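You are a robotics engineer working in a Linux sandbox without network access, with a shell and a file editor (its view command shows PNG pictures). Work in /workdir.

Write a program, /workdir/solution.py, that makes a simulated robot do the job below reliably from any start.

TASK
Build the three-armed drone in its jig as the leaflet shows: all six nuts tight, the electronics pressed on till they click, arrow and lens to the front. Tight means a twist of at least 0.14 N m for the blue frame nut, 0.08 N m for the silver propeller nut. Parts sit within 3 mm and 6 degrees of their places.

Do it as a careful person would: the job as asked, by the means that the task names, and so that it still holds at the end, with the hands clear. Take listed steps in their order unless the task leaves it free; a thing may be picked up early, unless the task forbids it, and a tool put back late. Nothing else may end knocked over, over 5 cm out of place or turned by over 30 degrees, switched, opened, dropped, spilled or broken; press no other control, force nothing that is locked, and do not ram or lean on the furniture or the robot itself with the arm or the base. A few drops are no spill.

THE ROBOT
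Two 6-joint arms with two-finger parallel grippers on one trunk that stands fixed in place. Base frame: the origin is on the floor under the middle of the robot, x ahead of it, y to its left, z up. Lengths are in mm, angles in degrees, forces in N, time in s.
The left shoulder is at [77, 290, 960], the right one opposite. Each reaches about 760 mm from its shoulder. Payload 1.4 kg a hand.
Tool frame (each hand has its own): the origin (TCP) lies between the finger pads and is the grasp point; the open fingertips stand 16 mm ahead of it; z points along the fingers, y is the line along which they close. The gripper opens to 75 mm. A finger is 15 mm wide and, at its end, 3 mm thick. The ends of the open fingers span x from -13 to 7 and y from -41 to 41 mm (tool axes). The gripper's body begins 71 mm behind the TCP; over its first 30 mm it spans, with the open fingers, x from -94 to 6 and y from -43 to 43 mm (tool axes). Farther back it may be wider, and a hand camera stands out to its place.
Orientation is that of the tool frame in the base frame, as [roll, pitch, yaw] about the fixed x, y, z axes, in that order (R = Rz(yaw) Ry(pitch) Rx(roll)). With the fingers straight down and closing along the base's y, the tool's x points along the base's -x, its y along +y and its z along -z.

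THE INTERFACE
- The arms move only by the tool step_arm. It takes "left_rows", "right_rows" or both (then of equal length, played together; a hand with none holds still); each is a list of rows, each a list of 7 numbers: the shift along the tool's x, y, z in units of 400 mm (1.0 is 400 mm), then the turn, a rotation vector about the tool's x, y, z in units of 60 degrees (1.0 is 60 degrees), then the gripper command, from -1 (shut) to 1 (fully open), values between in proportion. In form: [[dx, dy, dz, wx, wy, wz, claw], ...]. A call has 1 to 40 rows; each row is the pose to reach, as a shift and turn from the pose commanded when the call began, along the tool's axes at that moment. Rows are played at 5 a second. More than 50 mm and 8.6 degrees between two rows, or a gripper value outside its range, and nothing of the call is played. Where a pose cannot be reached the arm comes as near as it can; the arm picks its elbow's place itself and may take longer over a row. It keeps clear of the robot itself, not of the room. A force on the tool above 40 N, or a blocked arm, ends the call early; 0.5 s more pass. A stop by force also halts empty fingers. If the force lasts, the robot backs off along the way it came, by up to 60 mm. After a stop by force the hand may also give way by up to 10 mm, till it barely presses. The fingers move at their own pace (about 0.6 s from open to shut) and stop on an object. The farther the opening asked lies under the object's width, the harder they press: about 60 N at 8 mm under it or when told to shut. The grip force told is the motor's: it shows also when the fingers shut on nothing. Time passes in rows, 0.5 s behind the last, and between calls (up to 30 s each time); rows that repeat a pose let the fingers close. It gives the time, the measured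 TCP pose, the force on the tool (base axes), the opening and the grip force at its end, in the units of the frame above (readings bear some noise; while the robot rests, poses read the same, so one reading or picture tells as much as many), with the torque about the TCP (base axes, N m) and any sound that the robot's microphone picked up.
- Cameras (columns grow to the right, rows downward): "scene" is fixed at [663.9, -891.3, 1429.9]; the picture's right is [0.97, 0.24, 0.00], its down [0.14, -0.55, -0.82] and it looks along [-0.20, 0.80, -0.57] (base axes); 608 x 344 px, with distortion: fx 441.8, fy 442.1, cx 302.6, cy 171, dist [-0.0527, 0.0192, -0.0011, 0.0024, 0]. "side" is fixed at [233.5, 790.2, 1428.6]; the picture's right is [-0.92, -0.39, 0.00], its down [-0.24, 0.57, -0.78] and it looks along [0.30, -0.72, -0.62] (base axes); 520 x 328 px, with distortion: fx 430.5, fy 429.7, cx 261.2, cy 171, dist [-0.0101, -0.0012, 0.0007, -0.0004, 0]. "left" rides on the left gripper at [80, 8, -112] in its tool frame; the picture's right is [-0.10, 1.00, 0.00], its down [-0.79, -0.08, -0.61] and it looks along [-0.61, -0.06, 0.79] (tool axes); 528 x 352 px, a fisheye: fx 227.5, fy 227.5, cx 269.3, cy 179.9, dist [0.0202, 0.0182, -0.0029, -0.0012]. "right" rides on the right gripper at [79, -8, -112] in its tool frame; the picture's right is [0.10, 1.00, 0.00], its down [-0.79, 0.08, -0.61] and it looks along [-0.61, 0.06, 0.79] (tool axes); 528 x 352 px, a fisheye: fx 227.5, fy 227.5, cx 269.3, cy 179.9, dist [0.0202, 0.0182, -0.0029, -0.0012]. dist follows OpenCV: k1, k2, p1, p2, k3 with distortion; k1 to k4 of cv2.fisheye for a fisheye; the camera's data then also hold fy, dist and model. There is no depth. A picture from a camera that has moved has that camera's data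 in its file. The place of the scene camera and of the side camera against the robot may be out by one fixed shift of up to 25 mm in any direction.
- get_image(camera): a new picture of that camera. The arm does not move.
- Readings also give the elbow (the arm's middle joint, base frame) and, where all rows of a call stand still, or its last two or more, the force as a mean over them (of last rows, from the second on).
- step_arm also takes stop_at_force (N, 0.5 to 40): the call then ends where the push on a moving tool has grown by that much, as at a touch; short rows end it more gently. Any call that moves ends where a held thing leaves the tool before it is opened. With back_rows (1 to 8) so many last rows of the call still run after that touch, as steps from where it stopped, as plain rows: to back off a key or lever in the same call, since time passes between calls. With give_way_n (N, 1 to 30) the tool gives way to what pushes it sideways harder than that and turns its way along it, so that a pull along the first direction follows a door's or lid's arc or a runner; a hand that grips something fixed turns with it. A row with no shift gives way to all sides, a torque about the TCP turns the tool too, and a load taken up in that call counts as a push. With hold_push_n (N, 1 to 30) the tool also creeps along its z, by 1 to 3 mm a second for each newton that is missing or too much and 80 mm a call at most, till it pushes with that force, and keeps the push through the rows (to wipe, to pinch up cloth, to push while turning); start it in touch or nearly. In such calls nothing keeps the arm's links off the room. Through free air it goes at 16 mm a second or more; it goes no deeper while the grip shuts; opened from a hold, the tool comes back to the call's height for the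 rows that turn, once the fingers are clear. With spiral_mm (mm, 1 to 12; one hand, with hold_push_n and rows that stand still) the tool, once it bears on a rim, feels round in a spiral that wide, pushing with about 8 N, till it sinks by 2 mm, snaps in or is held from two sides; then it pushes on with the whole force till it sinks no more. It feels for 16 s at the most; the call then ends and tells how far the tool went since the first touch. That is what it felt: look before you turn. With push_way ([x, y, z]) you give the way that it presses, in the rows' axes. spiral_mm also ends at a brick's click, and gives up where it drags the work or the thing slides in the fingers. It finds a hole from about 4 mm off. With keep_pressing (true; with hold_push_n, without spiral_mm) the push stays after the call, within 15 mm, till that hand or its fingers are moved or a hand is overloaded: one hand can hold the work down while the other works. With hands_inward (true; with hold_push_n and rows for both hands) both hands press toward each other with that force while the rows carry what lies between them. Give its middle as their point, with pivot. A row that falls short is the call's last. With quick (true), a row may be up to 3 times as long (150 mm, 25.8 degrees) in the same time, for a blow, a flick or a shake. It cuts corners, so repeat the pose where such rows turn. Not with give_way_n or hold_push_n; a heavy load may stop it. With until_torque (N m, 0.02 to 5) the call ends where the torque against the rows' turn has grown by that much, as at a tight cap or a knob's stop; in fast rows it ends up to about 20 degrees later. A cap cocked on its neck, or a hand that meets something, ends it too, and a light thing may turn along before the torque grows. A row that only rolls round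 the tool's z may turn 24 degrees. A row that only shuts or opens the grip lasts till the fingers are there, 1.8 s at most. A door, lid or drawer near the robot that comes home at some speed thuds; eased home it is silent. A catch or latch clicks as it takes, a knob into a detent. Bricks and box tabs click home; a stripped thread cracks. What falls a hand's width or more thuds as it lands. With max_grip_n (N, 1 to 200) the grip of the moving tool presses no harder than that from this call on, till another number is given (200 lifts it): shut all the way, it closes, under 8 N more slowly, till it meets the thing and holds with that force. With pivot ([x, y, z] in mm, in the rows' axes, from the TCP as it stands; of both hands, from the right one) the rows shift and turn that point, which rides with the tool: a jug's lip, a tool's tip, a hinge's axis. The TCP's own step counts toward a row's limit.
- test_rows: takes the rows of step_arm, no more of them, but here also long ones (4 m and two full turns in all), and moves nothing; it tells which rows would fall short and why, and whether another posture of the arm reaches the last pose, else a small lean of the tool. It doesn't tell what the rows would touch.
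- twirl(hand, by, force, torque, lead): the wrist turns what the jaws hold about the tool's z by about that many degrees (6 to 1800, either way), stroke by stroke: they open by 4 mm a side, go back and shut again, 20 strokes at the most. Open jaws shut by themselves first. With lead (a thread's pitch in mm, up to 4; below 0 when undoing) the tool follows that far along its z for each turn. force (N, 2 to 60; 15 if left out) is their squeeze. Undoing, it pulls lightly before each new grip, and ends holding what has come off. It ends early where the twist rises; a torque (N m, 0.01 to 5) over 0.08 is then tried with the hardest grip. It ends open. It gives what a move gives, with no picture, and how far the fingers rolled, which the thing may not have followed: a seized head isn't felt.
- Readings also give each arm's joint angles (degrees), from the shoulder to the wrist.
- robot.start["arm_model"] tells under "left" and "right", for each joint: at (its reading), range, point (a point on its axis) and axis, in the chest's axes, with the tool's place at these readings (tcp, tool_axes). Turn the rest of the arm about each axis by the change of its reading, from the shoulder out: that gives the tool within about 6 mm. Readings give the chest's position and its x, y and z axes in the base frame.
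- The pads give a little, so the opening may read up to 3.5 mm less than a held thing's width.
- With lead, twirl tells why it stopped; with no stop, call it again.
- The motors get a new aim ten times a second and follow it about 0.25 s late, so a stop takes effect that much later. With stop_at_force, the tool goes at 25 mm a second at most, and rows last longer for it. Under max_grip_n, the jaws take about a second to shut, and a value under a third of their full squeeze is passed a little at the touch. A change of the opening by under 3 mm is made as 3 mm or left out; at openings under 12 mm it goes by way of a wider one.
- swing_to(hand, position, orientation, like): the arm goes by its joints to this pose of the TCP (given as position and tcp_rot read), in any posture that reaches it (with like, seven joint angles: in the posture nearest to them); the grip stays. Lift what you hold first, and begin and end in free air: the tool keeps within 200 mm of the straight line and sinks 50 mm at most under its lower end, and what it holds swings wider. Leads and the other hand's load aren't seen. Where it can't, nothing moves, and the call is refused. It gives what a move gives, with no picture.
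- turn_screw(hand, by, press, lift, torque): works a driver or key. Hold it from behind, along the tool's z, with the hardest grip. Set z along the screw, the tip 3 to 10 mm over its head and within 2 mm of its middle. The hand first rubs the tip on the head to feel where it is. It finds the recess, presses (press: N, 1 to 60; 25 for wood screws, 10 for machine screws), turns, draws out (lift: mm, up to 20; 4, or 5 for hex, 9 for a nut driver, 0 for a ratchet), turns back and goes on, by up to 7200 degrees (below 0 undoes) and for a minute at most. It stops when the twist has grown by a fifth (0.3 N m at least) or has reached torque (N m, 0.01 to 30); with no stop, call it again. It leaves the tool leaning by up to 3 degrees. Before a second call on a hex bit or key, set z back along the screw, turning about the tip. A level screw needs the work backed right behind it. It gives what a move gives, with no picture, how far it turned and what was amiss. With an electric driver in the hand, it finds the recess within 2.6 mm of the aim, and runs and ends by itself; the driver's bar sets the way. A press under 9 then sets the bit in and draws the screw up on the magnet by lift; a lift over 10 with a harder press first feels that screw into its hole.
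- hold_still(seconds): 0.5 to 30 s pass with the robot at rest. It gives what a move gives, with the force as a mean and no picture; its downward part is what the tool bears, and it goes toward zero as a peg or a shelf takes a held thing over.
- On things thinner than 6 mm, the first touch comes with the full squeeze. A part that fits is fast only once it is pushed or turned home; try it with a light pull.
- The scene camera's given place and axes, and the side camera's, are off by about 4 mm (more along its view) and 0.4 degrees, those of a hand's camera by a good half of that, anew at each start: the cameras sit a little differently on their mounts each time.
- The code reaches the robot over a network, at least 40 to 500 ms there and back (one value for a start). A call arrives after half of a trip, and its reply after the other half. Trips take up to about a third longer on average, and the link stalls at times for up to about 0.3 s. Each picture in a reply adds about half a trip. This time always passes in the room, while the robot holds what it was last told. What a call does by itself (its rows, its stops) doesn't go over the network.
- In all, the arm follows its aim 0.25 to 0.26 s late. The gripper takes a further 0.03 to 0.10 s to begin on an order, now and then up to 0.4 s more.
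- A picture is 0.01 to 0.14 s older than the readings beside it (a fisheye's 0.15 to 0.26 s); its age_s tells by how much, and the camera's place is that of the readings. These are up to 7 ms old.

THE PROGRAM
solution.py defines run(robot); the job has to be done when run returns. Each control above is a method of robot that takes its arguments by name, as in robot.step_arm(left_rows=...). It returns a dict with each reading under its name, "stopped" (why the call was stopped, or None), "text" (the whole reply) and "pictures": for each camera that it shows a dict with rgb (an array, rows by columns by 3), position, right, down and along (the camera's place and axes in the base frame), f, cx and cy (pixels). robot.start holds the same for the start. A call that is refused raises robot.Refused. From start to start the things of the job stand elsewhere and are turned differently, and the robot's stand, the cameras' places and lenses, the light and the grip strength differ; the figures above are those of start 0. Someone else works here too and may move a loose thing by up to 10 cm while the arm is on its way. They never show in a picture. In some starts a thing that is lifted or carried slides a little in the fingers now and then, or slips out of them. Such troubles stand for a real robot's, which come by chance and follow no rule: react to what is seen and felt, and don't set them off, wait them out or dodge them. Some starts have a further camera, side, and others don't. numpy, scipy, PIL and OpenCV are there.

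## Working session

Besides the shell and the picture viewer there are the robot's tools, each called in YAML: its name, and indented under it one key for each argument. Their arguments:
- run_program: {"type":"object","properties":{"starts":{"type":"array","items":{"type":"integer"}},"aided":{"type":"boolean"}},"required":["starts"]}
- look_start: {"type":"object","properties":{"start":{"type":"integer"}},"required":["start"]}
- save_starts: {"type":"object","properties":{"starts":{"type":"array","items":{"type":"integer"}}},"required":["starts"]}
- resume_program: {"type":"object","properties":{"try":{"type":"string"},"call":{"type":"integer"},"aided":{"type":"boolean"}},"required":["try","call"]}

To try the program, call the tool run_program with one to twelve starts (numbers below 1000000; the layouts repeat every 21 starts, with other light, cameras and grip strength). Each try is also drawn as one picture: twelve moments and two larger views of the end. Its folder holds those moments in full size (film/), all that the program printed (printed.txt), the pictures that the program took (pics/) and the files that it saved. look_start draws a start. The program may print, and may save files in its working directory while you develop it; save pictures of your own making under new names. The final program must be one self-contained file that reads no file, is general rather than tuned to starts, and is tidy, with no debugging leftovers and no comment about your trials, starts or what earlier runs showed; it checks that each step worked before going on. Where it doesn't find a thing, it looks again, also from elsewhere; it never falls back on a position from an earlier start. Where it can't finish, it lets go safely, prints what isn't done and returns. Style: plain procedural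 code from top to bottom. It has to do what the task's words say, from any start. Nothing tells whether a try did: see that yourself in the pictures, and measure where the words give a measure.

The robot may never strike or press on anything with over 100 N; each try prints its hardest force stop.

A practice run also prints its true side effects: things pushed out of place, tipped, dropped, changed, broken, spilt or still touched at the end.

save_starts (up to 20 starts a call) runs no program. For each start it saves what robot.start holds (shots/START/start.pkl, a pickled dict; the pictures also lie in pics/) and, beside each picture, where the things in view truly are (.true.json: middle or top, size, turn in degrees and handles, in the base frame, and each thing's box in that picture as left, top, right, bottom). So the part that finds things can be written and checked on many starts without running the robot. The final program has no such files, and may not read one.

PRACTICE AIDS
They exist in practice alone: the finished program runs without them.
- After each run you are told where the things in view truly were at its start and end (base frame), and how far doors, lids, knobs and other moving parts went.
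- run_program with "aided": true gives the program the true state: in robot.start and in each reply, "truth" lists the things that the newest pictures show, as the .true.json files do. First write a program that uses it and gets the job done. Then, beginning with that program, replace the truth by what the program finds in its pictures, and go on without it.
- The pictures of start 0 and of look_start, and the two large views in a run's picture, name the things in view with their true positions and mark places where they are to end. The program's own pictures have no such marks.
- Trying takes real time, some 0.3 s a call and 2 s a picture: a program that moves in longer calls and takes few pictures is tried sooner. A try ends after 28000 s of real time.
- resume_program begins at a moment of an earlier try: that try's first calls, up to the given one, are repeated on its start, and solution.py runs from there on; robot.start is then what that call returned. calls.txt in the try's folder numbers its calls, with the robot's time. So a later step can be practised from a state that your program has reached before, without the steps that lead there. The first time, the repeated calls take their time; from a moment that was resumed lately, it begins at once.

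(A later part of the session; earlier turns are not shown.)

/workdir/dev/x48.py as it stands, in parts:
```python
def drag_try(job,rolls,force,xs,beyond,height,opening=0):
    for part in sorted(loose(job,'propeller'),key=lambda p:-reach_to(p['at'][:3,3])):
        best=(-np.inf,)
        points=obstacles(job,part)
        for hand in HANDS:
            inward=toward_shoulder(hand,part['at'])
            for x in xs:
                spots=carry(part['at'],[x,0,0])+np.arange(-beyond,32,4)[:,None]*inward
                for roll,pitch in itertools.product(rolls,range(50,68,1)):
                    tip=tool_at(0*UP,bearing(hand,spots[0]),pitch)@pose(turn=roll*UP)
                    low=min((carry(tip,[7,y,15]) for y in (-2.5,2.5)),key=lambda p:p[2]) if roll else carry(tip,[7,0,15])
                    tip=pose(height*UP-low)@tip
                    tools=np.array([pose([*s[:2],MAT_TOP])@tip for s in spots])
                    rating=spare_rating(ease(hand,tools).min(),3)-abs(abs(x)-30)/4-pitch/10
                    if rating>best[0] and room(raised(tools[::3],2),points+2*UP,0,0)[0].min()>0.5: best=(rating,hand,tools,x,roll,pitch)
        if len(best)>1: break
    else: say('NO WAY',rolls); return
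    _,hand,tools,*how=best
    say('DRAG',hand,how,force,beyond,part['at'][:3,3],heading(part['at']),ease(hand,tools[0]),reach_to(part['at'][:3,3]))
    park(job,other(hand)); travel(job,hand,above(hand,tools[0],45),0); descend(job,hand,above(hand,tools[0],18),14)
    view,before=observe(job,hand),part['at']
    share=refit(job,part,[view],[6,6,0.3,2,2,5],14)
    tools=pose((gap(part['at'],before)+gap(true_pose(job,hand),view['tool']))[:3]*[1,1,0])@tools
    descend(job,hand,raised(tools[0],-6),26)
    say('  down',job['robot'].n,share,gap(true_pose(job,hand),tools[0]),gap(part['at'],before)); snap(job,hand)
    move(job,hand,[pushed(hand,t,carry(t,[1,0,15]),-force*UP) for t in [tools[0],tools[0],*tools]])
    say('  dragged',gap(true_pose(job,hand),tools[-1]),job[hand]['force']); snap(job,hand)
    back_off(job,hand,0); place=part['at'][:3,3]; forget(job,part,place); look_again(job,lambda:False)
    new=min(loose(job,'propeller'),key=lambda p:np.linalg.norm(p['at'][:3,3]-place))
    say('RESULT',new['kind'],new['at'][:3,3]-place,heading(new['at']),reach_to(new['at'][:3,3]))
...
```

```bash
cd /workdir; for r in 046_start27 046_start10 039_start5 039_start9 039_start4 043_start8 043_start5 043_start9; do echo == $r; grep -E "^HARD propeller [^n]|^COMB|^PLAN propeller (left|right)|^take propeller (left|right)|  found propeller [0-9]" runs/$r/log.txt 2>/dev/null | sed 's/  */ /g; s/propeller//' | awk '/^take/{print "    at",$(NF-2),$(NF-1),$NF; next} {print}' | cut -c1-90 | head -24; done
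```

```text
== 046_start27
 found  0.84 0.97 [ 522.85 -309.63 742.78] 93.22 0.98
 found  0.62 0.98 [ 708.88 -123.84 742.26] 95.76 2.35
 found  0.5 0.92 [700.81 54.77 741.94] 123.68 1.27
HARD  -inf -inf [ 708.88 -123.84]
COMB  right [ 27.7 -15.99 -0.97] 57.0
 found  0.7 0.9 [ 701.42 -125.39 741.78] 129.77 2.14
HARD  -28.68 -36.64 [700.81 54.77]
HARD  -28.66 -24.53 [700.81 54.77]
COMB  left [ 27.71 -16.01 0.24] 39.0
 found  0.71 0.86 [701.98 54.76 742.02] 140.33 1.56
PLAN  right -2.62 True (0, 180, 40, 5.5) [479.37 149.99]
    at 523.15 -311.96 740.92]
PLAN  right -15.16 False (1, 225, 50, 4) [ 472.72 -179.85]
    at 698.67 -126.83 738.92]
 found  0.91 0.99 [ 475.03 -176.41 742.36] -1.15 1.66
PLAN  right 0.71 True (0, 0, 0, 5.5) [ 477.51 -102.25]
    at 474.34 -176.5 742.86]
PLAN  left -18.82 False (7, 180, 50, 2.5) [413.46 139.61]
    at [705.13 53.65 740.67]
 found  0.61 0.96 [417.34 141.34 742.58] 85.79 0.7
PLAN  left -2.4 True (0, 180, 46, 5.5) [621.01 22.92]
    at [416.96 140.9 741.97]
== 046_start10
 found  0.65 0.94 [ 650.65 -234.21 742.02] 85.95 0.18
 found  0.82 0.87 [ 390.43 -471.19 743.34] 2.89 2.7
 found  0.54 0.91 [ 724.87 -351.19 742.46] 50.92 1.83
PLAN  right -1.19 True (0, 0, 28, 4) [484.16 49.49]
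    at 389.03 -474.24 744.23]
PLAN  right -12.66 False (1, -30, 48, 4) [ 413.11 -260.91]
    at 650.34 -234.69 742.13]
 found  0.76 0.96 [ 414.69 -262.73 743.35] 74.72 1.13
PLAN  right 1.26 True (0, 0, 20, 5.5) [ 476.64 -202.52]
    at 414.31 -265.47 744.98]
PLAN  right -16.19 False (1, -30, 50, 4) [458.86 99.34]
    at 725.86 -354.61 739.07]
 found  0.8 0.97 [459.84 101.06 742.51] 172.22 0.45
PLAN  right -2.22 True (0, 180, 48, 5.5) [624.15 -80.19]
    at [458.96 101.59 742.92]
== 039_start5
 found  0.69 1.0 [ 664.43 -190.04 742.68] 4.08 0.71
 found  0.77 0.95 [ 554.63 -315.27 742.3 ] 61.26 0.98
 found  0.59 0.96 [698.5 -23.47 742.24] 148.72 5.38
HARD  -inf -29.05 [698.5 -23.47]
COMB  right [ 27.83 -15.94 0.53] 48.0
 found  0.75 0.95 [696.5 -21.47 742.81] 19.18 5.51
HARD  -30.79 -13.36 [696.5 -21.47]
PLAN  right -19.22 False (4, 0, 50, 2.5) [336.86 180.71]
    at [694.72 -22.03 743.37]
 found  0.48 0.92 [699.61 -14.49 741.32] 26.76 4.97
HARD  -20.27 -14.18 [699.61 -14.49]
PLAN  right -19.82 False (4, 0, 50, 2.5) [336.86 180.71]
    at [697.89 -16.2 742.07]
 found  0.5 0.94 [700.1 -13.88 741.28] 23.7 4.89
HARD  -20.34 -14.18 [700.1 -13.88]
PLAN  right -19.81 False (4, 0, 50, 2.5) [336.86 180.71]
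    at -15.89 742.8 ]
 found  0.55 0.96 [705.42 -1.63 741.14] 40.4 3.37
PLAN  right -4.12 True (0, 0, 40, 2.5) [479.27 150.72]
    at 662.91 -190.43 741.41]
PLAN  right -1.21 True (0, 0, 10, 2.5) [ 476.26 -101.91]
    at 554.86 -317.17 742.86]
PLAN  right -22.64 False (4, 0, 50, 2.5) [416.59 159.6 ]
    at [704.49 -4.25 742.09]
== 039_start9
 found  0.66 0.95 [ 609.62 -264.15 742.42] 44.09 0.83
 found  0.63 0.96 [691.61 20.68 742.1 ] 78.29 1.6
 found  0.86 0.79 [ 421.96 -424.65 742.89] 178.27 1.8
HARD  -inf -inf [691.61 20.68]
COMB  left [ 27.71 -16. -0.25] 45.0
 found  0.92 0.96 [692.39 21.83 743.1 ] 151.84 0.35
PLAN  right -3.42 True (0, 0, 34, 2.5) [476.7 101.25]
    at 607.67 -265.98 743.46]
PLAN  right -1.25 True (0, 180, 10, 2.5) [ 476.07 -151.28]
    at -426.13 742.6 ]
PLAN  left -7.74 False (0, 180, 50, 4) [414.92 149.47]
    at [691.56 23.36 743.07]
 found  0.54 0.87 [417.3 148.66 741.97] 45.7 0.84
PLAN  right -5.02 True (0, 0, 46, 2.5) [621.2 -26.93]
    at [416.22 147.99 743.01]
== 039_start4
 found  0.81 0.93 [ 518.86 -278.18 742.22] 104.85 0.47
 found  0.68 0.97 [ 670.71 -257.42 742.06] 41.56 1.13
 found  0.59 0.96 [ 731.89 -334.3 743.73] 11.61 1.92
PLAN  right -3.07 True (0, 180, 28, 2.5) [476.4 50.21]
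    at -277.4 741.3 ]
PLAN  right -4.85 True (0, 0, 46, 2.5) [ 478.24 -201.92]
    at 668.5 -258.03 742.03]
PLAN  right -9.49 False (0, 0, 52, 4) [395.51 59.19]
    at 736.7 -334.97 740.99]
 found  0.43 0.89 [399.92 59.68 742.93] 44.99 1.34
PLAN  right -6.07 True (0, 0, 52, 2.5) [621.5 -74.53]
    at [398.83 58.8 743.21]
== 043_start8
 found  0.61 0.93 [391.44 -87.18 742.51] 90.6 1.08
 found  0.55 0.93 [696.09 40.72 741.27] 128.09 1.17
 found  0.6 0.89 [ 673.54 -185.75 742.19] 84.47 0.26
PLAN  right -0.21 True (0, 0, 20, 4) [300.62 158.68]
    at [390.86 -88.73 743.33]
PLAN  right -12.06 False (1, -45, 43, 4) [421.11 -75.38]
    at 672.68 -187.24 741.33]
 found  0.88 0.94 [ 644.55 -215.19 743.51] 40.76 1.36
PLAN  right -0.4 True (0, 0, 34, 5.5) [478.59 -19.55]
    at 642.49 -218.37 743.78]
PLAN  left -17.44 False (1, 210, 50, 4) [336.17 263.32]
    at [699.59 44.93 737.49]
 found  0.7 0.99 [338.11 265.48 742.75] 87.26 1.03
PLAN  left 2.47 True (0, 180, 10, 5.5) [492.8 172.81]
    at [338.66 265.54 742.48]
== 043_start5
 found  0.77 0.97 [ 555.43 -315.89 741.99] 61.63 0.58
 found  0.69 0.98 [ 664.54 -190.12 742.78] 4.16 0.29
 found  0.58 0.97 [698.57 -23.68 741.75] 148.8 5.43
HARD  -inf -30.17 [698.57 -23.68]
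COMB  right [ 27.87 -15.92 1.08] 48.0
 found  0.77 0.96 [696.34 -21.91 743.05] 22.5 5.55
HARD  -21.35 -16.27 [696.34 -21.91]
PLAN  right -17.77 False (2, 0, 50, 2.5) [336.67 180.32]
    at [695.05 -22.17 743.12]
 found  0.69 0.97 [343.48 186.37 743.52] 85.48 0.93
PLAN  left 2.46 True (0, 180, 10, 5.5) [477.67 150.09]
    at [343.97 187.08 742.56]
PLAN  right 0.97 True (0, 0, 10, 4) [ 474.65 -101.98]
    at 554.36 -318.59 743.65]
PLAN  right -2.26 True (0, 0, 48, 5.5) [622.62 21.67]
    at 662.26 -190.56 740.93]
== 043_start9
 found  0.66 0.96 [ 610.42 -263.36 742.66] 44.44 0.33
 found  0.63 0.96 [690.9 22.01 742.3 ] 78.1 1.42
 found  0.88 0.8 [ 423. -424.52 742.82] 178.41 1.57
HARD  -inf -inf [690.9 22.01]
COMB  left [ 27.71 -16. -0.24] 42.0
 found  0.9 0.97 [692.09 23. 742.91] 153.15 0.38
PLAN  right -1.52 True (0, 0, 43, 5.5) [475.42 100.56]
    at 608.94 -266.29 743.45]
PLAN  right 2.34 True (0, 180, 10, 5.5) [ 474.44 -150.84]
    at -425.57 743. ]
PLAN  left -7.4 True (0, 180, 50, 5.5) [621.34 -25.11]
    at 23.46 742.5 ]
```

```bash
cd /workdir; wc -l src/*.py; cat src/i_handling.py
```

```text
    57 src/a_base.py
    79 src/b_solids.py
   129 src/c_models.py
   238 src/d_vision.py
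    71 src/e_kinematics.py
   248 src/f_motion.py
   182 src/g_finding.py
   444 src/h_planning.py
   402 src/i_handling.py
   123 src/j_survey.py
   260 src/k_build.py
  2233 total

# ---------------------------------------------------------------- taking and putting parts

LEAD_IN = np.array([0.7, 0.5, -1.0, 0.5, 0.5, 0.7])
# How a part may have turned in the fingers (tool axes), how freely it is fitted from there, and how much better it must fit.
# Only a propeller can turn about other lines than the closing one, and the silver nut shows too faintly to tell.
SLIDES = [((0, 0, 0), (0.5, 1.5, 0.5), 0.06), *[((0, y, 0), (3, 10, 2), 0.15) for y in (0, -10, 10, -20, 20)]]
OWN_SLIDES = {"propeller": SLIDES + [((x, 0, z), (10, 10, 20), 0.25) for z in (0, -12, 12, -24, 24, -36, 36) for x in (0, -12, 12)],
              "propeller nut": []}
# Places to try round a peg, along and across the hand's heading; the cameras tell the first less well.
SEARCH = [(0, 0), (1.3, 0), (-1.3, 0), (0, 0), (2.2, 0.8), (-2.2, -0.8), (0, 1.2), (0, -1.2)]


def refit_held(job, views, part):
    """Corrects a held part's pose in the fingers, also where it has slid. Only a second view tells its distance well."""
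    form, tool, axes = SHAPES[part["kind"]], views[0]["tool"], views[0]["at"][:3, :3]
    others, prior, pinch = bodies(job, near=tool[:3, 3]), tool @ part["grip"], carry(tool, [1, 0, 11])
    at, share = fit(views[:1], form, prior, [0.5, 0.5, 0.1, 1, 0.3, 0.3], others, (3, 2, 1.5), pinch, prior, axes)
    for turn, turns, gain in OWN_SLIDES.get(part["kind"], SLIDES):
        if share < 0.9 * part["share"]:
            start = slide(views[0], form, about(pinch, turn=tool[:3, :3] @ turn) @ prior, 11, others)
            slid, more = fit(views[:1], form, start, [1.2, 0.7, 1.2, *turns], others, (5, 4, 3, 2, 1.5), pinch, prior, tool[:3, :3])
            if more > share + gain:
                at, share = slid, more
                say("    slid", gap(inverse(tool) @ at, inverse(tool) @ prior), share)  #DBG
    part["share"] = min(max(share, 0.55), 0.95 * part["share"] + 0.05 * share)
    if len(views) > 1:
        ray, best, views[1]["near"] = unit(pinch - views[0]["at"][:3, 3]), (0, at), views[1]["near"][:1] + views[0]["near"]
        for shift in (0, -2, 2, -4, 4):
            trial, _ = fit(views, form, pose(shift * ray) @ at, [0.4, 0.4, 2, 0.7, 0.5, 0.5], others, (3, 2, 1.5), pinch, at, axes)
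            good, count = (m[0, 0] for m in adjust([(views[1], [])], [(form, trial, [freedom(pinch, np.zeros(6))])], others, (1.5,)))
            score = good * count / (count + 15) - 0.01 * abs(shift)
            best = (score, trial) if score > best[0] else best
        say("    depth", best[0], count, (best[1] - at)[:3, 3] @ ray)  #DBG
        at = best[1] if best[0] > 0.15 else at
    part["grip"] = inverse(tool) @ at
    say("    held", gap(part["grip"], inverse(tool) @ prior), share)  #DBG


def tip_height(tool):
    return carry(tool, [[7, 0, 15], [-5, 0, 15]])[:, 2].min()


def descend(job, hand, at, height=16.0, lead=0.0, **options):
    """Comes down slowly onto a pose; with a lead, each joint turns the same way at the end, whatever its friction."""
    way = line(above(hand, at, height), at, 2.5)
    for k, share in enumerate(lead * np.clip(1 - np.arange(len(way)) / 5, 0, 1)):
        way[k] = tool_for(hand, joints_for(hand, way[k])[0] + share * LEAD_IN)
    return move(job, hand, line(wish(job, hand), way[0], 12) + way + [at], **options)


def reach_round(job, hand, part, grasp):
    """Brings the open fingers round a part, touching the ground once for its height. Gives the last view."""
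    trim, drop, foot = np.array([0, 0, -2.5]), None, carry(part["at"], SHAPES[part["kind"]]["a"])[:, 2].min()
    flat = grasp["blade"] or foot < MAT_TOP + 2.5 and lean(part["at"]) < 2.5
    ground = foot if flat and not grasp["blade"] else ground_under(job, carry(tool_on(part["at"], grasp), [7, 0, 15]))
    hover, slant = 14, 1 - tool_on(part["at"], grasp)[2, 2] ** 2
    for attempt in range(7):
        goal = tool_on(part["at"], grasp)
        clear = 0 if grasp["blade"] else tip_height(goal) - ground
        touch = not hover and flat and clear < (12 if drop is None else 2)
        descend(job, hand, pose(np.r_[trim[:2], -clear - 10] if touch else trim) @ above(hand, goal, hover), 26 if touch else 16)
        view = snap(job, hand)
        drop = ground - tip_height(view["tool"]) if touch else drop
        if abs(drop or 0) > 7:
            raise Setback(f"the fingers stop on something beside the {part['kind']}")
        place_view(job, view, raised(view["tool"], drop or 0))
        if in_view(job, part, view):
            part["share"] = refit(job, part, [view], [2, 2, 0.1 + slant, 0.5, 0.5, 2] if flat else [3, 3, 2, 1, 1, 2], 6)
        miss = gap(above(hand, tool_on(part["at"], grasp), hover), view["tool"])[:3]
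        say("  miss", miss, part["share"], drop, clear)  #DBG
        if part["share"] < 0.3:
            raise Setback(f"the {part['kind']} is not where it was")
        off = np.abs([miss @ np.cross(view["tool"][:3, 1], UP), miss @ view["tool"][:3, 1], miss[2] * (clear >= 2)])
        if not hover and (off < np.array([1.5 + 2.5 * slant * (not grasp["blade"]), 1.8, 1.0]) + 0.25 * attempt).all():
            return view
        trim = trim + (np.r_[0.6 * miss[:2], -drop] if touch else 0.6 * miss)
        hover *= off[1] > 4
    raise Setback(f"the fingers do not get round the {part['kind']}")


def take(job, hand, part, grasp, alike):
    """Picks a part up with a grasp, and from then on counts it as held with an alike one. A grasp that fails loses merit."""
    arm, before, form = job[hand], part["at"], SHAPES[part["kind"]]
    park(job, other(hand))
    travel(job, hand, above(hand, tool_on(before, grasp), 45), min(grasp["width"] + 14, 75))
    view = observe(job, hand)
    share = part["share"] = refit(job, part, [view], [6, 6, 1.5, 1, 1, 5], 14)
    say("take", part["kind"], hand, grasp["name"], share, gap(part["at"], before), part["at"][:3, 3])  #DBG
    truth(job, part["at"][:3, 3])  #DBG
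    if share < 0.45 or np.linalg.norm(gap(part["at"], before)[:2]) > 12:
        raise Setback(f"the {part['kind']} is not where it was")
    if strike_gone(job, view):
        raise Setback(f"something near the {part['kind']} has been moved")
    stake = 3 * np.array([g["way"][0] == grasp["way"][0] and abs(g["way"][1] - grasp["way"][1]) <= 10 for g in form["grasps"]])
    form["merit"] -= stake
    seen = inverse(reach_round(job, hand, part, grasp)["tool"]) @ tool_on(part["at"], grasp)
    for force in (6, 200) if grasp["rough"] else (200,):
        move(job, hand, [0, 0], max_grip_n=force)
    say("  width", arm["width"], gap(seen, np.eye(4)))  #DBG
    if not (0 if grasp["blade"] else 0.3 if grasp["rough"] else 0.9) * grasp["width"] - 3 < arm["width"] < grasp["width"] + 3:
        raise Setback(f"the fingers did not close on the {part['kind']}")
    form["merit"] += stake * (not grasp["blade"])
    grip = pose(seen[:3, 3] * [1, 0, 1], turn_of(seen) * [0, 1, 0]) @ inverse(rolled_back(alike) @ alike["tool"])
    part.update(state="held", grip=grip, width=arm["width"])
    arm["held"] = part
    slide_to(job, hand, above(hand, true_pose(job, hand), 20), 5)
    if not grasp["rough"]:
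        refit_held(job, [snap(job, hand)], part)


def let_go(job, hand):
    arm, part = job[hand], job[hand]["held"]
    part.update(state="loose", at=true_pose(job, hand) @ part["grip"])
    arm["held"] = None
    back_off(job, hand, 9 if arm["width"] > 1.5 else 22)


def back_off(job, hand, wider=9):
    """Stops bearing on anything, opens the fingers a little and raises them."""
    at, opening = true_pose(job, hand), min(job[hand]["width"] + wider, 75)
    move(job, hand, [at, at, opening, opening], max_grip_n=200)
    slide_to(job, hand, above(hand, at, 35), 5)


def put_down(job, hand, stage):
    """Sets the held part down on the mat, and notes that it has to be found anew."""
    part = job[hand]["held"]
    at = stage @ inverse(part["grip"])
    park(job, other(hand))
    travel(job, hand, above(hand, at, 16))
    descend(job, hand, raised(at, -9 if job[hand]["width"] > 1.5 else -4), 20)
    say("  put down", gap(true_pose(job, hand), at), job[hand]["force"])  #DBG
    let_go(job, hand)
    forget(job, part, stage[:3, 3])


def comb(job, hand, part, tools):
    """Draws the tips of shut fingers over the ground along a way that moves a part."""
    say("COMB", part["kind"], hand, carry(inverse(part["at"]), carry(tools[0], [1, 0, 15])), lean(tools[0] @ pose(turn=[0, 180, 0])))  #DBG
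    park(job, other(hand))
    travel(job, hand, above(hand, tools[0], 45), 0)
    descend(job, hand, above(hand, tools[0], 22), 14)
    view, before = observe(job, hand), part["at"]
    if refit(job, part, [view], [6, 6, 1.5, 2, 2, 5], 14) > 0.3 and np.linalg.norm(gap(part["at"], before)[:2]) < 12:
        tools = pose((gap(part["at"], before) + gap(true_pose(job, hand), view["tool"]))[:3] * [1, 1, 0]) @ tools
        descend(job, hand, raised(tools[0], -5), 26)
        say("  comb down", gap(true_pose(job, hand), tools[0]), gap(part["at"], before))  #DBG
        snap(job, hand)  #DBG
        move(job, hand, list(raised(tools, -3)))
        say("  combed", gap(true_pose(job, hand), tools[-1]), job[hand]["force"])  #DBG
        snap(job, hand)  #DBG
    back_off(job, hand, 0)
    forget(job, part, part["at"][:3, 3])


def look_both(job, hand, both=True):
    """Pictures of a hand's camera and, if asked, of the other one, fitted to the jig, the drone and what the hand holds."""
    views, part = [snap(job, name) for name in (hand, other(hand))[:1 + both]], job[hand]["held"]
    if sight(job, views)[0] < 0.45 and sight(job, views, True).max() < 0.3:
        raise Setback("the drone does not look as it should")
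    if part:
        refit_held(job, views, part)
    say("    drone", gap(inverse(job["jig"]) @ job["parts"][0]["at"], np.eye(4)))  #DBG
    return views


def misfit(job, hand, seat, slant=np.eye(4), anew=True):
    """Shift and turn that would bring the held part onto its seat, as the cameras show both, and the part's place."""
    part = job[hand]["held"]
    at = (look_both(job, hand, "twist" not in seat)[0] if anew else observe(job, hand))["tool"] @ part["grip"]
    miss = offset(part["kind"], at, slant @ raised(goal_of(seat), seat["rest"]))
    say("  misfit", job["robot"].n, miss, "F", job[hand]["force"], "lag", gap(job[hand]["read"], job[hand]["aim"])[:3], "at", carry(inverse(job["jig"]), at[:3, 3]))  #DBG
    return miss, at[:3, 3]


def line_up(job, hand, seat, slant=np.eye(4)):
    """Holds the part right over its seat, with the other hand watching unless it is a nut. Gives the wish that would seat it."""
    height, part = seat["entry"] + 4.5, job[hand]["held"]
    at = raised(slant @ goal_of(seat) @ inverse(part["grip"]), seat["rest"] + height - 2.5)
    travel(job, hand, above(hand, at, 22))
    watch = None if "twist" in seat else best_watch(job, hand, part, raised(at, -2), height)
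    if watch is not None:
        travel(job, other(hand), watch, 75)
        say("  watch", watch[:3, 3], gap(true_pose(job, other(hand)), watch))  #DBG
    for gain in (1.0, 0.7, 0.5):
        descend(job, hand, at, 20, 1)
        miss, place = misfit(job, hand, seat, slant)
        miss[2] += height
        at = about(place, gain * miss[:3], gain * miss[3:]) @ wish(job, hand)
        if np.linalg.norm(miss[:2]) < 1.5 and np.abs(miss[2:]).max() < 1.5:
            break
    return raised(at, -height)


def onto_peg(job, hand, seat):
    """Lowers the held part onto its peg, hop by hop where it stays on the tip. Gives the last misfit."""
    home, entry, entered = line_up(job, hand, seat), seat["entry"], False
    across = unit(home[:3, 1] * [1, 1, 0])
    for along, aside in SEARCH:
        if not entered:
            descend(job, hand, raised(home, entry - 4.5), 25, 1)
            miss, place = misfit(job, hand, seat)
        if entered or miss[2] > 2.2 - entry:
            if entered:
                slide_to(job, hand, raised(home, 12), 2.5)
            slide_to(job, hand, raised(home, -3.5), 2.5, 1)
            miss, place = misfit(job, hand, seat)
            entered = miss[2] > 12 - entry
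        if is_down(seat, miss):
            break
        shift = miss[:3] * [1, 1, 0] + (along * np.cross(across, UP) + aside * across) * (not entered)
        home = about(place, 0.7 * shift, 0.7 * miss[3:] * UP) @ home
    return miss


def onto_thread(job, hand, seat):
    """Rests a nut on its screw beside the hole, to learn how high it is held, and feels for the hole. Tells whether it sank."""
    home, part, entry = line_up(job, hand, seat), job[hand]["held"], seat["entry"]
    across = unit(home[:3, 1] * [1, 1, 0])
    beside = np.array([pose(side * across) @ raised(home, entry - 5) for side in (4.5, -4.5)])
    descend(job, hand, beside[room(beside, obstacles(job), part["width"], part["width"])[0].argmax()], 20, 1)
    error = np.clip(misfit(job, hand, seat, anew=False)[0][2] + entry, -4, 4)
    say("  TIP", error)  #DBG
    truth(job, goal_of(seat)[:3, 3], "nut")  #DBG
    home, part["grip"] = raised(home, -error), pose(error * UP @ home[:3, :3]) @ part["grip"]
    for span in (7, 8, 8):
        descend(job, hand, raised(home, -2.5), 20, 1)
        miss, place = misfit(job, hand, seat, anew=False)
        if miss[2] < -entry / 2:
            at = pose(miss[:3] * [1, 1, 0]) @ pushed(hand, true_pose(job, hand), place, -3 * UP)
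            move(job, hand, [pose(span * np.sin(a) * np.cross(across, UP) + 0.6 * span * np.sin(8 * a) * across) @ at
                             for a in np.linspace(0, 2 * np.pi, 33)])
            slide_to(job, hand, raised(true_pose(job, hand), -5), 2.5, 1)
            say("  WIGGLE")  #DBG
            miss = misfit(job, hand, seat, anew=False)[0]
        truth(job, goal_of(seat)[:3, 3], "nut")  #DBG
        if miss[2] > -entry / 2 and np.linalg.norm(miss[:2]) < 6.5:
            return True
    return False


def into_pocket(job, hand, seat, choice):
    """Dips a corner of the held part into its pocket, pushes it into the pocket's corner and levels it. Gives the misfit."""
    part, goal, (a, b), ways = job[hand]["held"], raised(goal_of(seat), seat["rest"]), POCKETS[seat["kind"]][2:], []
    points = obstacles(job)
    for x, y in itertools.product((1, -1), repeat=2):
        corner, way, turn = carry(goal, [x * a, y * b, 0]), goal[:3, :3] @ [x, y, 0], goal[:3, :3] @ np.degrees([-y / b, x / a, 0])
        tool = raised(about(corner, -1.7 * way, turn) @ goal @ inverse(part["grip"]), seat["entry"] - 2)
        free = min(*room(tool[None], points, part["width"], part["width"])[0], 5) + reach_rating(hand, tool, 25, 3)
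        ways.append((free, corner, way, turn))
    _, corner, way, turn = sorted(ways, key=lambda entry: -entry[0])[choice % 3]
    say("  corner", [round(w[0], 1) for w in ways], way)  #DBG
    descend(job, hand, raised(line_up(job, hand, seat, about(corner, -1.7 * way, turn)), seat["entry"] - 5), 25, 1)
    at, shares = true_pose(job, hand), [*np.linspace(0, 1, 8), 1]
    move(job, hand, [pushed(hand, at, corner, 2.2 * share * way - 1.2 * UP) for share in shares])
    at = true_pose(job, hand)
    move(job, hand, [pushed(hand, about(corner, turn=-share * turn) @ at, corner, (2 - 1.5 * share) * way - (1 + 3 * share) * UP)
                     for share in shares])
    return misfit(job, hand, seat)[0]


def is_down(seat, miss):
    return miss[2] > -seat.get("fall", min(3.5, 0.5 * seat["entry"])) and np.linalg.norm(miss[:2]) < 3


def insert(job, hand, seat):
    """Brings the held part down on its seat, and presses it home if it has to click."""
    clicks = job["clicks"]
    for attempt in range(5 if seat["kind"] in POCKETS else 2):
        if "twist" in seat:
            if onto_thread(job, hand, seat):
                return
            continue
        miss = into_pocket(job, hand, seat, attempt) if seat["kind"] in POCKETS else onto_peg(job, hand, seat)
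        if seat["clicks"] and job["clicks"] == clicks and (is_down(seat, miss) or np.linalg.norm(miss[:2]) < 1.2):
            press(job, hand, seat)
            miss = miss if job["clicks"] > clicks else misfit(job, hand, seat)[0]
        if job["clicks"] > clicks or is_down(seat, miss):
            return
    raise Setback(f"the {seat['kind']} does not go onto its seat")


# ---------------------------------------------------------------- pressing parts home

def hold_down(job, hand):
    """Takes hold of a motor and bears on it, so that a push on the nose does not tip the drone."""
    points, beside = obstacles(job), true_pose(job, other(hand))[None]
    motors = [carry(part["at"], [82, 0, 18]) for part in job["built"] if part["kind"] == "arm"]
    tools = np.array([pinch_at(motor, bearing(hand, motor) + yaw, pitch)
                      for motor in motors for yaw in range(-105, 106, 15) for pitch in range(-10, 51, 10)])
    free = np.minimum(apart(hand, tools, beside), apart(hand, raised(tools, 40), beside))
    rating = reach_rating(hand, tools, 40, 8) + np.minimum(free, 50) / 5 + 5 * -tools[:, 2, 2]
    for k in np.argsort(-rating)[:np.isfinite(rating).sum()]:
        if room(np.array([raised(tools[k], height) for height in (0, 15, 30)]), points, 27, 40)[0].min() > 1.5 \
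                and route(job, hand, above(hand, tools[k], 40), 40):
            say("  hold", k // 105, free[k], rating[k])  #DBG
            travel(job, hand, above(hand, tools[k], 40), 40)
            descend(job, hand, raised(tools[k], -2), 30)
            move(job, hand, [0, 0], max_grip_n=200)
            at = true_pose(job, hand)
            if 18 < job[hand]["width"] < 28:
                move(job, hand, [pushed(hand, at, motors[k * len(motors) // len(tools)], -force * UP) for force in (*range(2, 13, 2), 12)])
            state(job, hand, "  holding")  #DBG
            return


def press(job, hand, seat):
    """Pushes straight down on a seat, harder and harder, until there is a click."""
    point, nose = goal_of(seat)[:3, 3], seat["place"][0] < -55
    if nose:
        hold_down(job, other(hand))
    at, force, played, clicks = true_pose(job, hand), 2, True, job["clicks"]
    while played and force < 30 and job["clicks"] == clicks:
        played = move(job, hand, [pushed(hand, at, point, -(force + more) * UP) for more in (1, 2, 3, 3)])
        force += 3
        say("  press", force, gap(true_pose(job, hand), at), job[hand]["force"])  #DBG
    move(job, hand, [pushed(hand, at, point, -less * UP) for less in (*range(force * played, 2, -3), 2, 2)])
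    say("  unloaded", gap(true_pose(job, hand), at), job[hand]["force"])  #DBG
    if nose and job[other(hand)]["opening"] == 0:
        back_off(job, other(hand))


def press_on_top(job, seat):
    """Presses a part that rests on its seat with the tips of shut fingers."""
    part, ways = seat["part"], []
    top, points = carry(part["at"], [0, 0, SHAPES[part["kind"]]["a"][:, 2].max()]), obstacles(job, part)
    for hand in HANDS:
        tools = np.array([tool_at(top, bearing(hand, top) + yaw, pitch) @ pose([-1 - 6 * np.tanh(pitch / 8), 0, -15])
                          for yaw in (0, -30, 30, -60, 60) for pitch in range(0, 51, 10)])
        rating = reach_rating(hand, tools, 30, 8) + np.minimum(room(tools, points, 0, 0)[0], 5) + 10 * -tools[:, 2, 2]
        ways.append((rating.max(), hand, tools[rating.argmax()]))
    _, hand, tool = max(ways, key=lambda entry: entry[0])
    say("TOP PRESS", hand)  #DBG
    park(job, other(hand))
    travel(job, hand, above(hand, tool, 30), 0)
    descend(job, hand, raised(tool, 8), 20, 1)
    miss = gap(tool, observe(job, hand)["tool"])[:3] * [1, 1, 0]
    descend(job, hand, pose(miss - 5 * UP) @ tool, 28, 1)
    press(job, hand, seat)
    slide_to(job, hand, above(hand, true_pose(job, hand), 35), 5)


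# ---------------------------------------------------------------- tightening nuts

def best_stroke(job, part, place):
    """The hand and the tool poses, 5 degrees apart, of the longest clockwise stroke round a nut."""
    level = [dict(p, at=goal_of(p["seat"])) if p["kind"] == "plate" and "seat" in p else p for p in job["parts"] if p is not part]
    points, best = obstacles(dict(job, parts=level)), (-np.inf, None, None)
    points = points[np.linalg.norm(points - place, axis=1) < 220]
    for hand in HANDS:
        for pitch in range(0, 56, 5):
            tools = np.array([pinch_at(place + part["seat"]["pinch"] * UP, bearing(hand, place) + yaw, pitch) for yaw in range(150, -151, -5)])
            usable = np.minimum(ease(hand, tools), ease(hand, raised(tools, 12)) + 4) > 10
            usable[usable] = np.min(room(tools[usable], points, 15, 27), 0) > 1.5
            for first, last in np.flatnonzero(np.diff(np.r_[0, usable, 0])).reshape(-1, 2):
                count = min(last - first, 39)
                first = np.clip(11, first, last - count)
                if count > 5 and count - pitch / 5 > best[0]:
                    best = (count - pitch / 5, hand, tools[first:first + count])
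    return best[1:]


def tighten(job, seat, part):
    """Runs a nut down stroke by stroke, and slowly at the end, until it stands against the twist asked for in two grips."""
    place = goal_of(seat)[:3, 3]
    hand, stroke = best_stroke(job, part, place)
    if hand is None:
        raise Setback(f"no room to turn the {part['kind']}")
    say("stroke", hand, len(stroke) * 5, lean(stroke[0] @ pose(turn=[0, 180, 0])))  #DBG
    park(job, other(hand))
    travel(job, hand, above(hand, stroke[0], 30), 27)
    descend(job, hand, raised(stroke[0], -1), 25)
    view, marks = observe(job, hand), np.linspace(0, len(stroke) - 1, len(stroke) // 4 + 2).round().astype(int)
    start = stroke[0, :3, 3] + goal_of(seat)[:3, 3] - place - gap(view["tool"], true_pose(job, hand))[:3]
    say("  at nut", gap(view["tool"], stroke[0]), start - stroke[0, :3, 3])  #DBG
    stroke = pose(start - true_pose(job, hand)[:3, 3] - UP) @ stroke
    descend(job, hand, stroke[0], 10)
    arm, k, twists, played, firm = job[hand], 0, [0], True, 0
    while firm < 2:
        if k >= len(stroke) - 2 or twists[-1] >= seat["twist"]:
            move(job, hand, [27, *stroke[marks[marks < k][::-1]]], quick=True)
            say("  back", start - true_pose(job, hand)[:3, 3], stroke[0, :3, 3] - start)  #DBG
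            stroke, k = pose(np.clip(stroke[0, :3, 3] + 0.4 * (start - true_pose(job, hand)[:3, 3]), start - 6, start + 6) - stroke[0, :3, 3]) @ stroke, 0
        if played and max(twists[-2:]) < 0.5 * seat["twist"]:
            firm = 0
            played = move(job, hand, [0] * int(k == 0) + list(stroke[marks[marks > k]]), quick=True, max_grip_n=seat["squeeze"],
                          until_torque=0.6 * seat["twist"])
        else:
            played = move(job, hand, [0] * int(k == 0) + list(stroke[k + 1:k + 3]), max_grip_n=seat["squeeze"])
        reached = max(np.argmin([np.linalg.norm(gap(at, wish(job, hand))[3:]) for at in stroke]), k + 1)
        seat["turned"], k = seat["turned"] + 5 * (reached - k) * (arm["width"] > 10), reached
        twists.append(arm["torque"][2])
        firm += twists[-1] >= seat["twist"]
        say("  stroke", seat["turned"], k, "w", arm["width"], "T", arm["torque"], "F", arm["force"], gap(true_pose(job, hand), stroke[k]))  #DBG
        if arm["width"] < 10:
            raise Setback(f"the fingers lost the {part['kind']}")
        if len(twists) > 120 or seat["turned"] > 14 * 360:
            raise Setback(f"the {part['kind']} does not get tight")
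    say("TIGHT", seat["turned"], "free %.2f" % np.median(twists[1:-4] or [0]), np.array(twists[-5:]))  #DBG
    back_off(job, hand)
    return hand
```

```bash
cd /workdir; cat src/f_motion.py
```

```text
# ---------------------------------------------------------------- moving and looking with a hand
# The readings differ from the true pose by six joint offsets, sag at three joints and a shift of the whole arm.
# One Kalman filter learns these for both arms, and the jig's x, y and heading, from pictures of the jig.

ERRORS = np.array([0, -0.35, 0.5, 0, 0, 0, 0.5, -0.4, 0.9, 0, 0, 1.5])
ERRORS_SPREAD = np.array([0.7, 0.5, 0.5, 2.2, 1.8, 2, 0.2, 0.2, 0.25, 15, 8, 4])
ERRORS_DRIFT = np.array([0.04, 0.04, 0.04, 0.08, 0.08, 0.08, 0.02, 0.02, 0.02, 0.15, 0.15, 0.15])
OWN = {"left": slice(3, 15), "right": slice(15, 27)}
PLAY = np.array([0.15, 0.12, 0.15, 0.25, 0.25, 0.3])
STIFFNESS = np.array([1400, 1400, 1400, 175, 175, 175])  # N mm per degree


class Setback(Exception):
    """A step did not work; the text tells why."""


def gap(a, b):
    """Shift and turn from pose b to pose a."""
    return np.r_[a[:3, 3] - b[:3, 3], turn_of(a @ inverse(b))]


def raised(at, height):
    return pose([0, 0, height]) @ at


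def take_readings(job, reply):
    heard = " ".join(line for line in reply.get("text", "").splitlines() if line.startswith("heard"))
    job["clicks"] += heard.count("snap") + heard.count("click") - heard.count("pop")
    for hand in HANDS:
        if hand + "_position" in reply:
            read = pose(reply[hand + "_position"])
            read[:3, :3] = Rotation.from_euler("xyz", reply[hand + "_tcp_rot"], degrees=True).as_matrix()
            job[hand].update(read=read, width=reply[hand + "_gripper_width"], force=np.array(reply[hand + "_ft_force"]),
                             torque=np.array(reply[hand + "_wrist_torque"]), joints=list(reply[hand + "_joint angles"]))


def joint_errors(q, errors):
    wrist = 0.5 * np.sin(np.radians(q[1] + q[2] + q[3]))
    elbow = 0.63 * np.sin(np.radians(q[1] + q[2] - BEND)) + wrist
    return errors[:6] + np.r_[0, errors[6:9] * [0.66 * np.sin(np.radians(q[1])) + elbow, elbow, 2 * wrist], 0, 0]


def true_pose(job, hand, read=None, model=None):
    read, errors = job[hand]["read"] if read is None else read, (job["model"] if model is None else model)[OWN[hand]]
    q = joints_for(hand, read)[0]
    return pose(errors[9:]) @ tool_for(hand, q + joint_errors(q, errors)) @ inverse(tool_for(hand, q)) @ read


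def wish(job, hand):
    """The true pose that the present command stands for."""
    return true_pose(job, hand, job[hand]["aim"])


def command_for(job, hand, at):
    """The command for a true pose; never quite at full stretch, where the arm strays from its readings."""
    errors = job["model"][OWN[hand]]
    at = pose(-errors[9:]) @ at
    q = read = joints_for(hand, pose(max(2.5 - joints_for(hand, at)[1], 0) * toward_shoulder(hand, at)) @ at)[0]
    for _ in range(2):
        read = q - joint_errors(read, errors)
    return tool_for(hand, read)


def line(a, b, step=40.0, turn=7.0):
    """Poses in a straight line from a (left out) to b."""
    way = gap(b, a)
    n = int(max(np.linalg.norm(way[:3]) / step, np.linalg.norm(way[3:]) / turn)) + 1
    return [about(a[:3, 3], way[:3] * k / n, way[3:] * k / n) @ a for k in range(1, n + 1)]


def move(job, hand, way, **options):
    """Plays a way of true tool poses as rows; a number in it sets the opening. Tells whether all rows were played."""
    arm = job[hand]
    aims, longest = [(arm["aim"], arm["opening"])], 3 if options.get("quick") else 1
    for step in way:
        aim, opening = aims[-1]
        aims += [(at, opening) for at in line(aim, command_for(job, hand, step), 48 * longest, 8.3 * longest)
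                 ] if np.ndim(step) else [(aim, step)]
    for first in range(1, len(aims), 40):
        steps = [(inverse(arm["aim"]) @ aim, opening) for aim, opening in aims[first:first + 40]]
        rows = [np.r_[at[:3, 3] / 400, turn_of(at) / 60, np.clip(opening / 37.5 - 1, -1, 1)].tolist() for at, opening in steps]
        reply = job["robot"].step_arm(**{hand + "_rows": rows}, **options)
        take_readings(job, reply)
        arm["aim"], arm["opening"] = aims[first + len(steps) - 1]
        short = bool(reply["stopped"]) or any("out of reach" in name for name in reply)
        if short:
            aim_at(job, hand, arm["read"])
        if reply["stopped"] and not aim_at(job, other(hand), job[other(hand)]["aim"]):
            job[other(hand)]["aim"] = job[other(hand)]["read"]
        if arm["held"] and arm["opening"] == 0 and ("left the tool" in reply["text"] or arm["width"] < 0.5 * arm["held"]["width"] - 1):
            part, arm["held"] = arm["held"], None
            forget(job, part, true_pose(job, hand)[:3, 3])
            raise Setback(f"the {part['kind']} slipped out of the fingers")
        if short:
            return False
    return True


def aim_at(job, hand, at):
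    """Sets a hand's command outright, since a stop leaves that of both hands unknown. Tells whether that was allowed."""
    job[hand]["aim"], turn = at, Rotation.from_matrix(at[:3, :3]).as_euler("xyz", degrees=True)
    try:
        take_readings(job, job["robot"].swing_to(hand=hand, position=at[:3, 3].tolist(), orientation=turn.tolist(), like=job[hand]["joints"]))
        return True
    except job["robot"].Refused:
        say("REFUSED", hand, __import__("sys").exc_info()[1])  #DBG
        return False


def forget(job, part, place):
    """Strikes a part from the list of known ones, and notes where to look for it first."""
    job["parts"] = [p for p in job["parts"] if p is not part]
    job["lost"].append(place)


def pushed(hand, at, point, force):
    """The pose to wish for so that a hand that is stopped at a pose pushes with a force (a vector) at a point."""
    q, tip = joints_for(hand, at)[0], pose(carry(inverse(at), point))
    return tool_for(hand, q + force @ np.degrees(rates_of(lambda q: tool_for(hand, q) @ tip, q)[:3]) / STIFFNESS)


def slide_to(job, hand, at, step=40.0, rest=0, **options):
    return move(job, hand, line(wish(job, hand), at, step) + [at] * rest, **options)


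def find_mount(job, hand, picture):
    """The camera's pose on its hand, corrected by where the picture shows the fingers."""
    view, fingers = balance(make_view(picture)), finger_shape(job[hand]["width"])
    view["at"] = inverse(job[hand]["read"]) @ view["at"]
    at, share = fit([view], fingers, slide(view, fingers, np.eye(4), 8), [2, 2, 3, 0.25, 0.25, 0.25], reaches=(4, 3, 2, 1.5),
                       pivot=view["at"][:3, 3], prior=np.eye(4), axes=view["at"][:3, :3])
    return inverse(at) @ view["at"] if share > 0.4 else view["at"]


def place_view(job, view, tool):
    arm = job[view["hand"]]
    view.update(tool=tool, at=tool @ arm["mount"], near=[(finger_shape(view["width"]), tool)])


def snap(job, hand, picture=None):
    """A picture of a hand's camera, placed by the readings."""
    if picture is None:
        reply = job["robot"].get_image(camera=hand)
        take_readings(job, reply)
        picture = reply["pictures"][hand]
    view = make_view(picture)
    view.update(hand=hand, read=job[hand]["read"], width=job[hand]["width"], seen=None)
    place_view(job, view, true_pose(job, hand))
    return balance(view, job["jig"], bodies(job, near=view["tool"][:3, 3]) + carried(job, view))


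def bodies(job, *left_out, near=None, radius=260):
    """Shapes and poses of the fixtures and of the parts that stand somewhere."""
    out = [(SHAPES[p["kind"]], p["at"]) for p in job["parts"] if p["state"] != "held"
           and not any(p is q for q in left_out) and (near is None or np.linalg.norm(p["at"][:3, 3] - near) < radius)]
    return out if job["jig"] is None else [(SHAPES["jig"], job["jig"]), (SHAPES["rest"], job["jig"])] + out


def carried(job, view):
    part = job[view["hand"]]["held"]
    return [(SHAPES[part["kind"]], view["tool"] @ part["grip"])] if part else []


def rates_of(function, x):
    base = function(x)
    return np.array([gap(function(x + 0.01 * d), base) / 0.01 for d in np.eye(len(x))]).T


def learn(job, mismatch, cov):
    """Updates the model so that a pair of poses that depend on it agrees, unless they are far too far apart."""
    rates = rates_of(lambda model: mismatch(model)[0], job["model"]) - rates_of(lambda model: mismatch(model)[1], job["model"])
    error, weight = gap(*mismatch(job["model"])), np.linalg.inv(rates @ job["doubt"] @ rates.T + cov)
    if error @ weight @ error < 60:
        gain = job["doubt"] @ rates.T @ weight
        job.update(model=job["model"] - gain @ error, doubt=job["doubt"] - gain @ rates @ job["doubt"])
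        LEARNT.update({hand: job["model"][OWN[hand]] for hand in HANDS})
    else: say("OUTLIER", error)  #DBG


def jig_pose(model):
    return pose([model[0], model[1], MAT_TOP + 1], [0, 0, model[2]])


def goal_of(seat):
    return seat["base"]["at"] @ pose(seat["place"], [0, 0, seat["yaw"]])


def offset(kind, at, goal):
    """Shift and turn from a part's pose to a goal; round parts and propellers may have any heading."""
    miss = gap(goal, at)
    if SYMMETRY.get(kind, 1) > 2 or kind == "propeller":
        miss[3:] = np.degrees(np.cross(at[:3, 2], goal[:3, 2]))
    return miss


def play_of(job, part):
    """The freedom of a part of the drone: its play on its seat, and not far from where it was seen last."""
    pivot, axes = part["at"][:3, 3], job["jig"][:3, :3]
    way, stay = freedom(pivot, part["play"], axes), freedom(pivot, [0.7, 0.7, 1, 1.5, 1.5, 1], axes)
    pull = way["stiff"] @ offset(part["kind"], part["at"], goal_of(part["seat"]))
    return dict(way, stiff=way["stiff"] + stay["stiff"], usual=np.linalg.solve(way["stiff"] + stay["stiff"], pull))


def sight(job, views, wide=False):
    """Fits views and the drone's parts to the jig and to each other, and learns the arms' errors from that.

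    Gives for each view the share of the jig's and the drone's edges that it shows where they should be.
    """
    drone, chains = [p for p in job["parts"] if p["state"] == "fitted"], {}
    for part in sorted(drone, key=lambda p: p["at"][2, 3]):
        chains[id(part)] = chains.get(id(part["seat"]["base"]), []) + [play_of(job, part)]
    things = [(SHAPES["jig"], job["jig"], [])] + [(SHAPES[p["kind"]], p["at"], chains[id(p)]) for p in drone]
    whole = merged([thing[:2] for thing in things])
    hidden = [(SHAPES[p["kind"]], p["at"]) for p in job["parts"] if p["state"] == "loose"] + carried(job, views[0])
    hidden, ways = hidden + views[0]["near"] * (len(views) > 1), []
    for view in views:
        way = freedom(view["tool"][:3, 3], [12, 12, 12, 5, 5, 5] if wide else [1.5, 1.5, 1.5, 0.7, 0.7, 0.7])
        turn = inverse(slide(view, whole, np.eye(4), *((36, hidden, (-5, -2.5, 0, 2.5, 5)) if wide else (8, hidden))))
        ways.append(dict(way, x=np.r_[carry(turn, way["pivot"]) - way["pivot"], turn_of(turn)]))
    shares, counts = adjust([(view, [way]) for view, way in zip(views, ways)], things, hidden,
                            (8, 6, 4, 3, 2, 1.5) if wide else (5, 3, 2, 1.5), 0.2)
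    share = np.sum(shares * counts, 1) / np.maximum(counts.sum(1), 100)
    say("    sight", share, counts.sum(1).round(), *[w["x"] for w in ways])  #DBG
    if share[0] > 0.45:
        for part in drone:
            part["at"] = motion(chains[id(part)]) @ part["at"]
        for view, way, good in zip(views, ways, share > 0.45):
            if good:
                place_view(job, view, motion([way]) @ view["tool"])
                anchor(job, view, way["cov"])
    return share


def anchor(job, view, cov):
    """Learns from the pose that a view was found to have against the jig."""
    hand, seen = view["hand"], inverse(job["jig"]) @ view["tool"]
    play = rates_of(lambda q: tool_for(hand, q), joints_for(hand, view["read"])[0]) * PLAY
    job["doubt"][OWN[hand], OWN[hand]] += np.diag(ERRORS_DRIFT ** 2)
    learn(job, lambda model: (jig_pose(model) @ seen, true_pose(job, hand, view["read"], model)),
          cov + play @ play.T + np.diag([0.2, 0.2, 0.2, 0.02, 0.02, 0.02]))
    view["seen"] = seen


def observe(job, hand):
    view = snap(job, hand)
    sight(job, [view])
    return view
```

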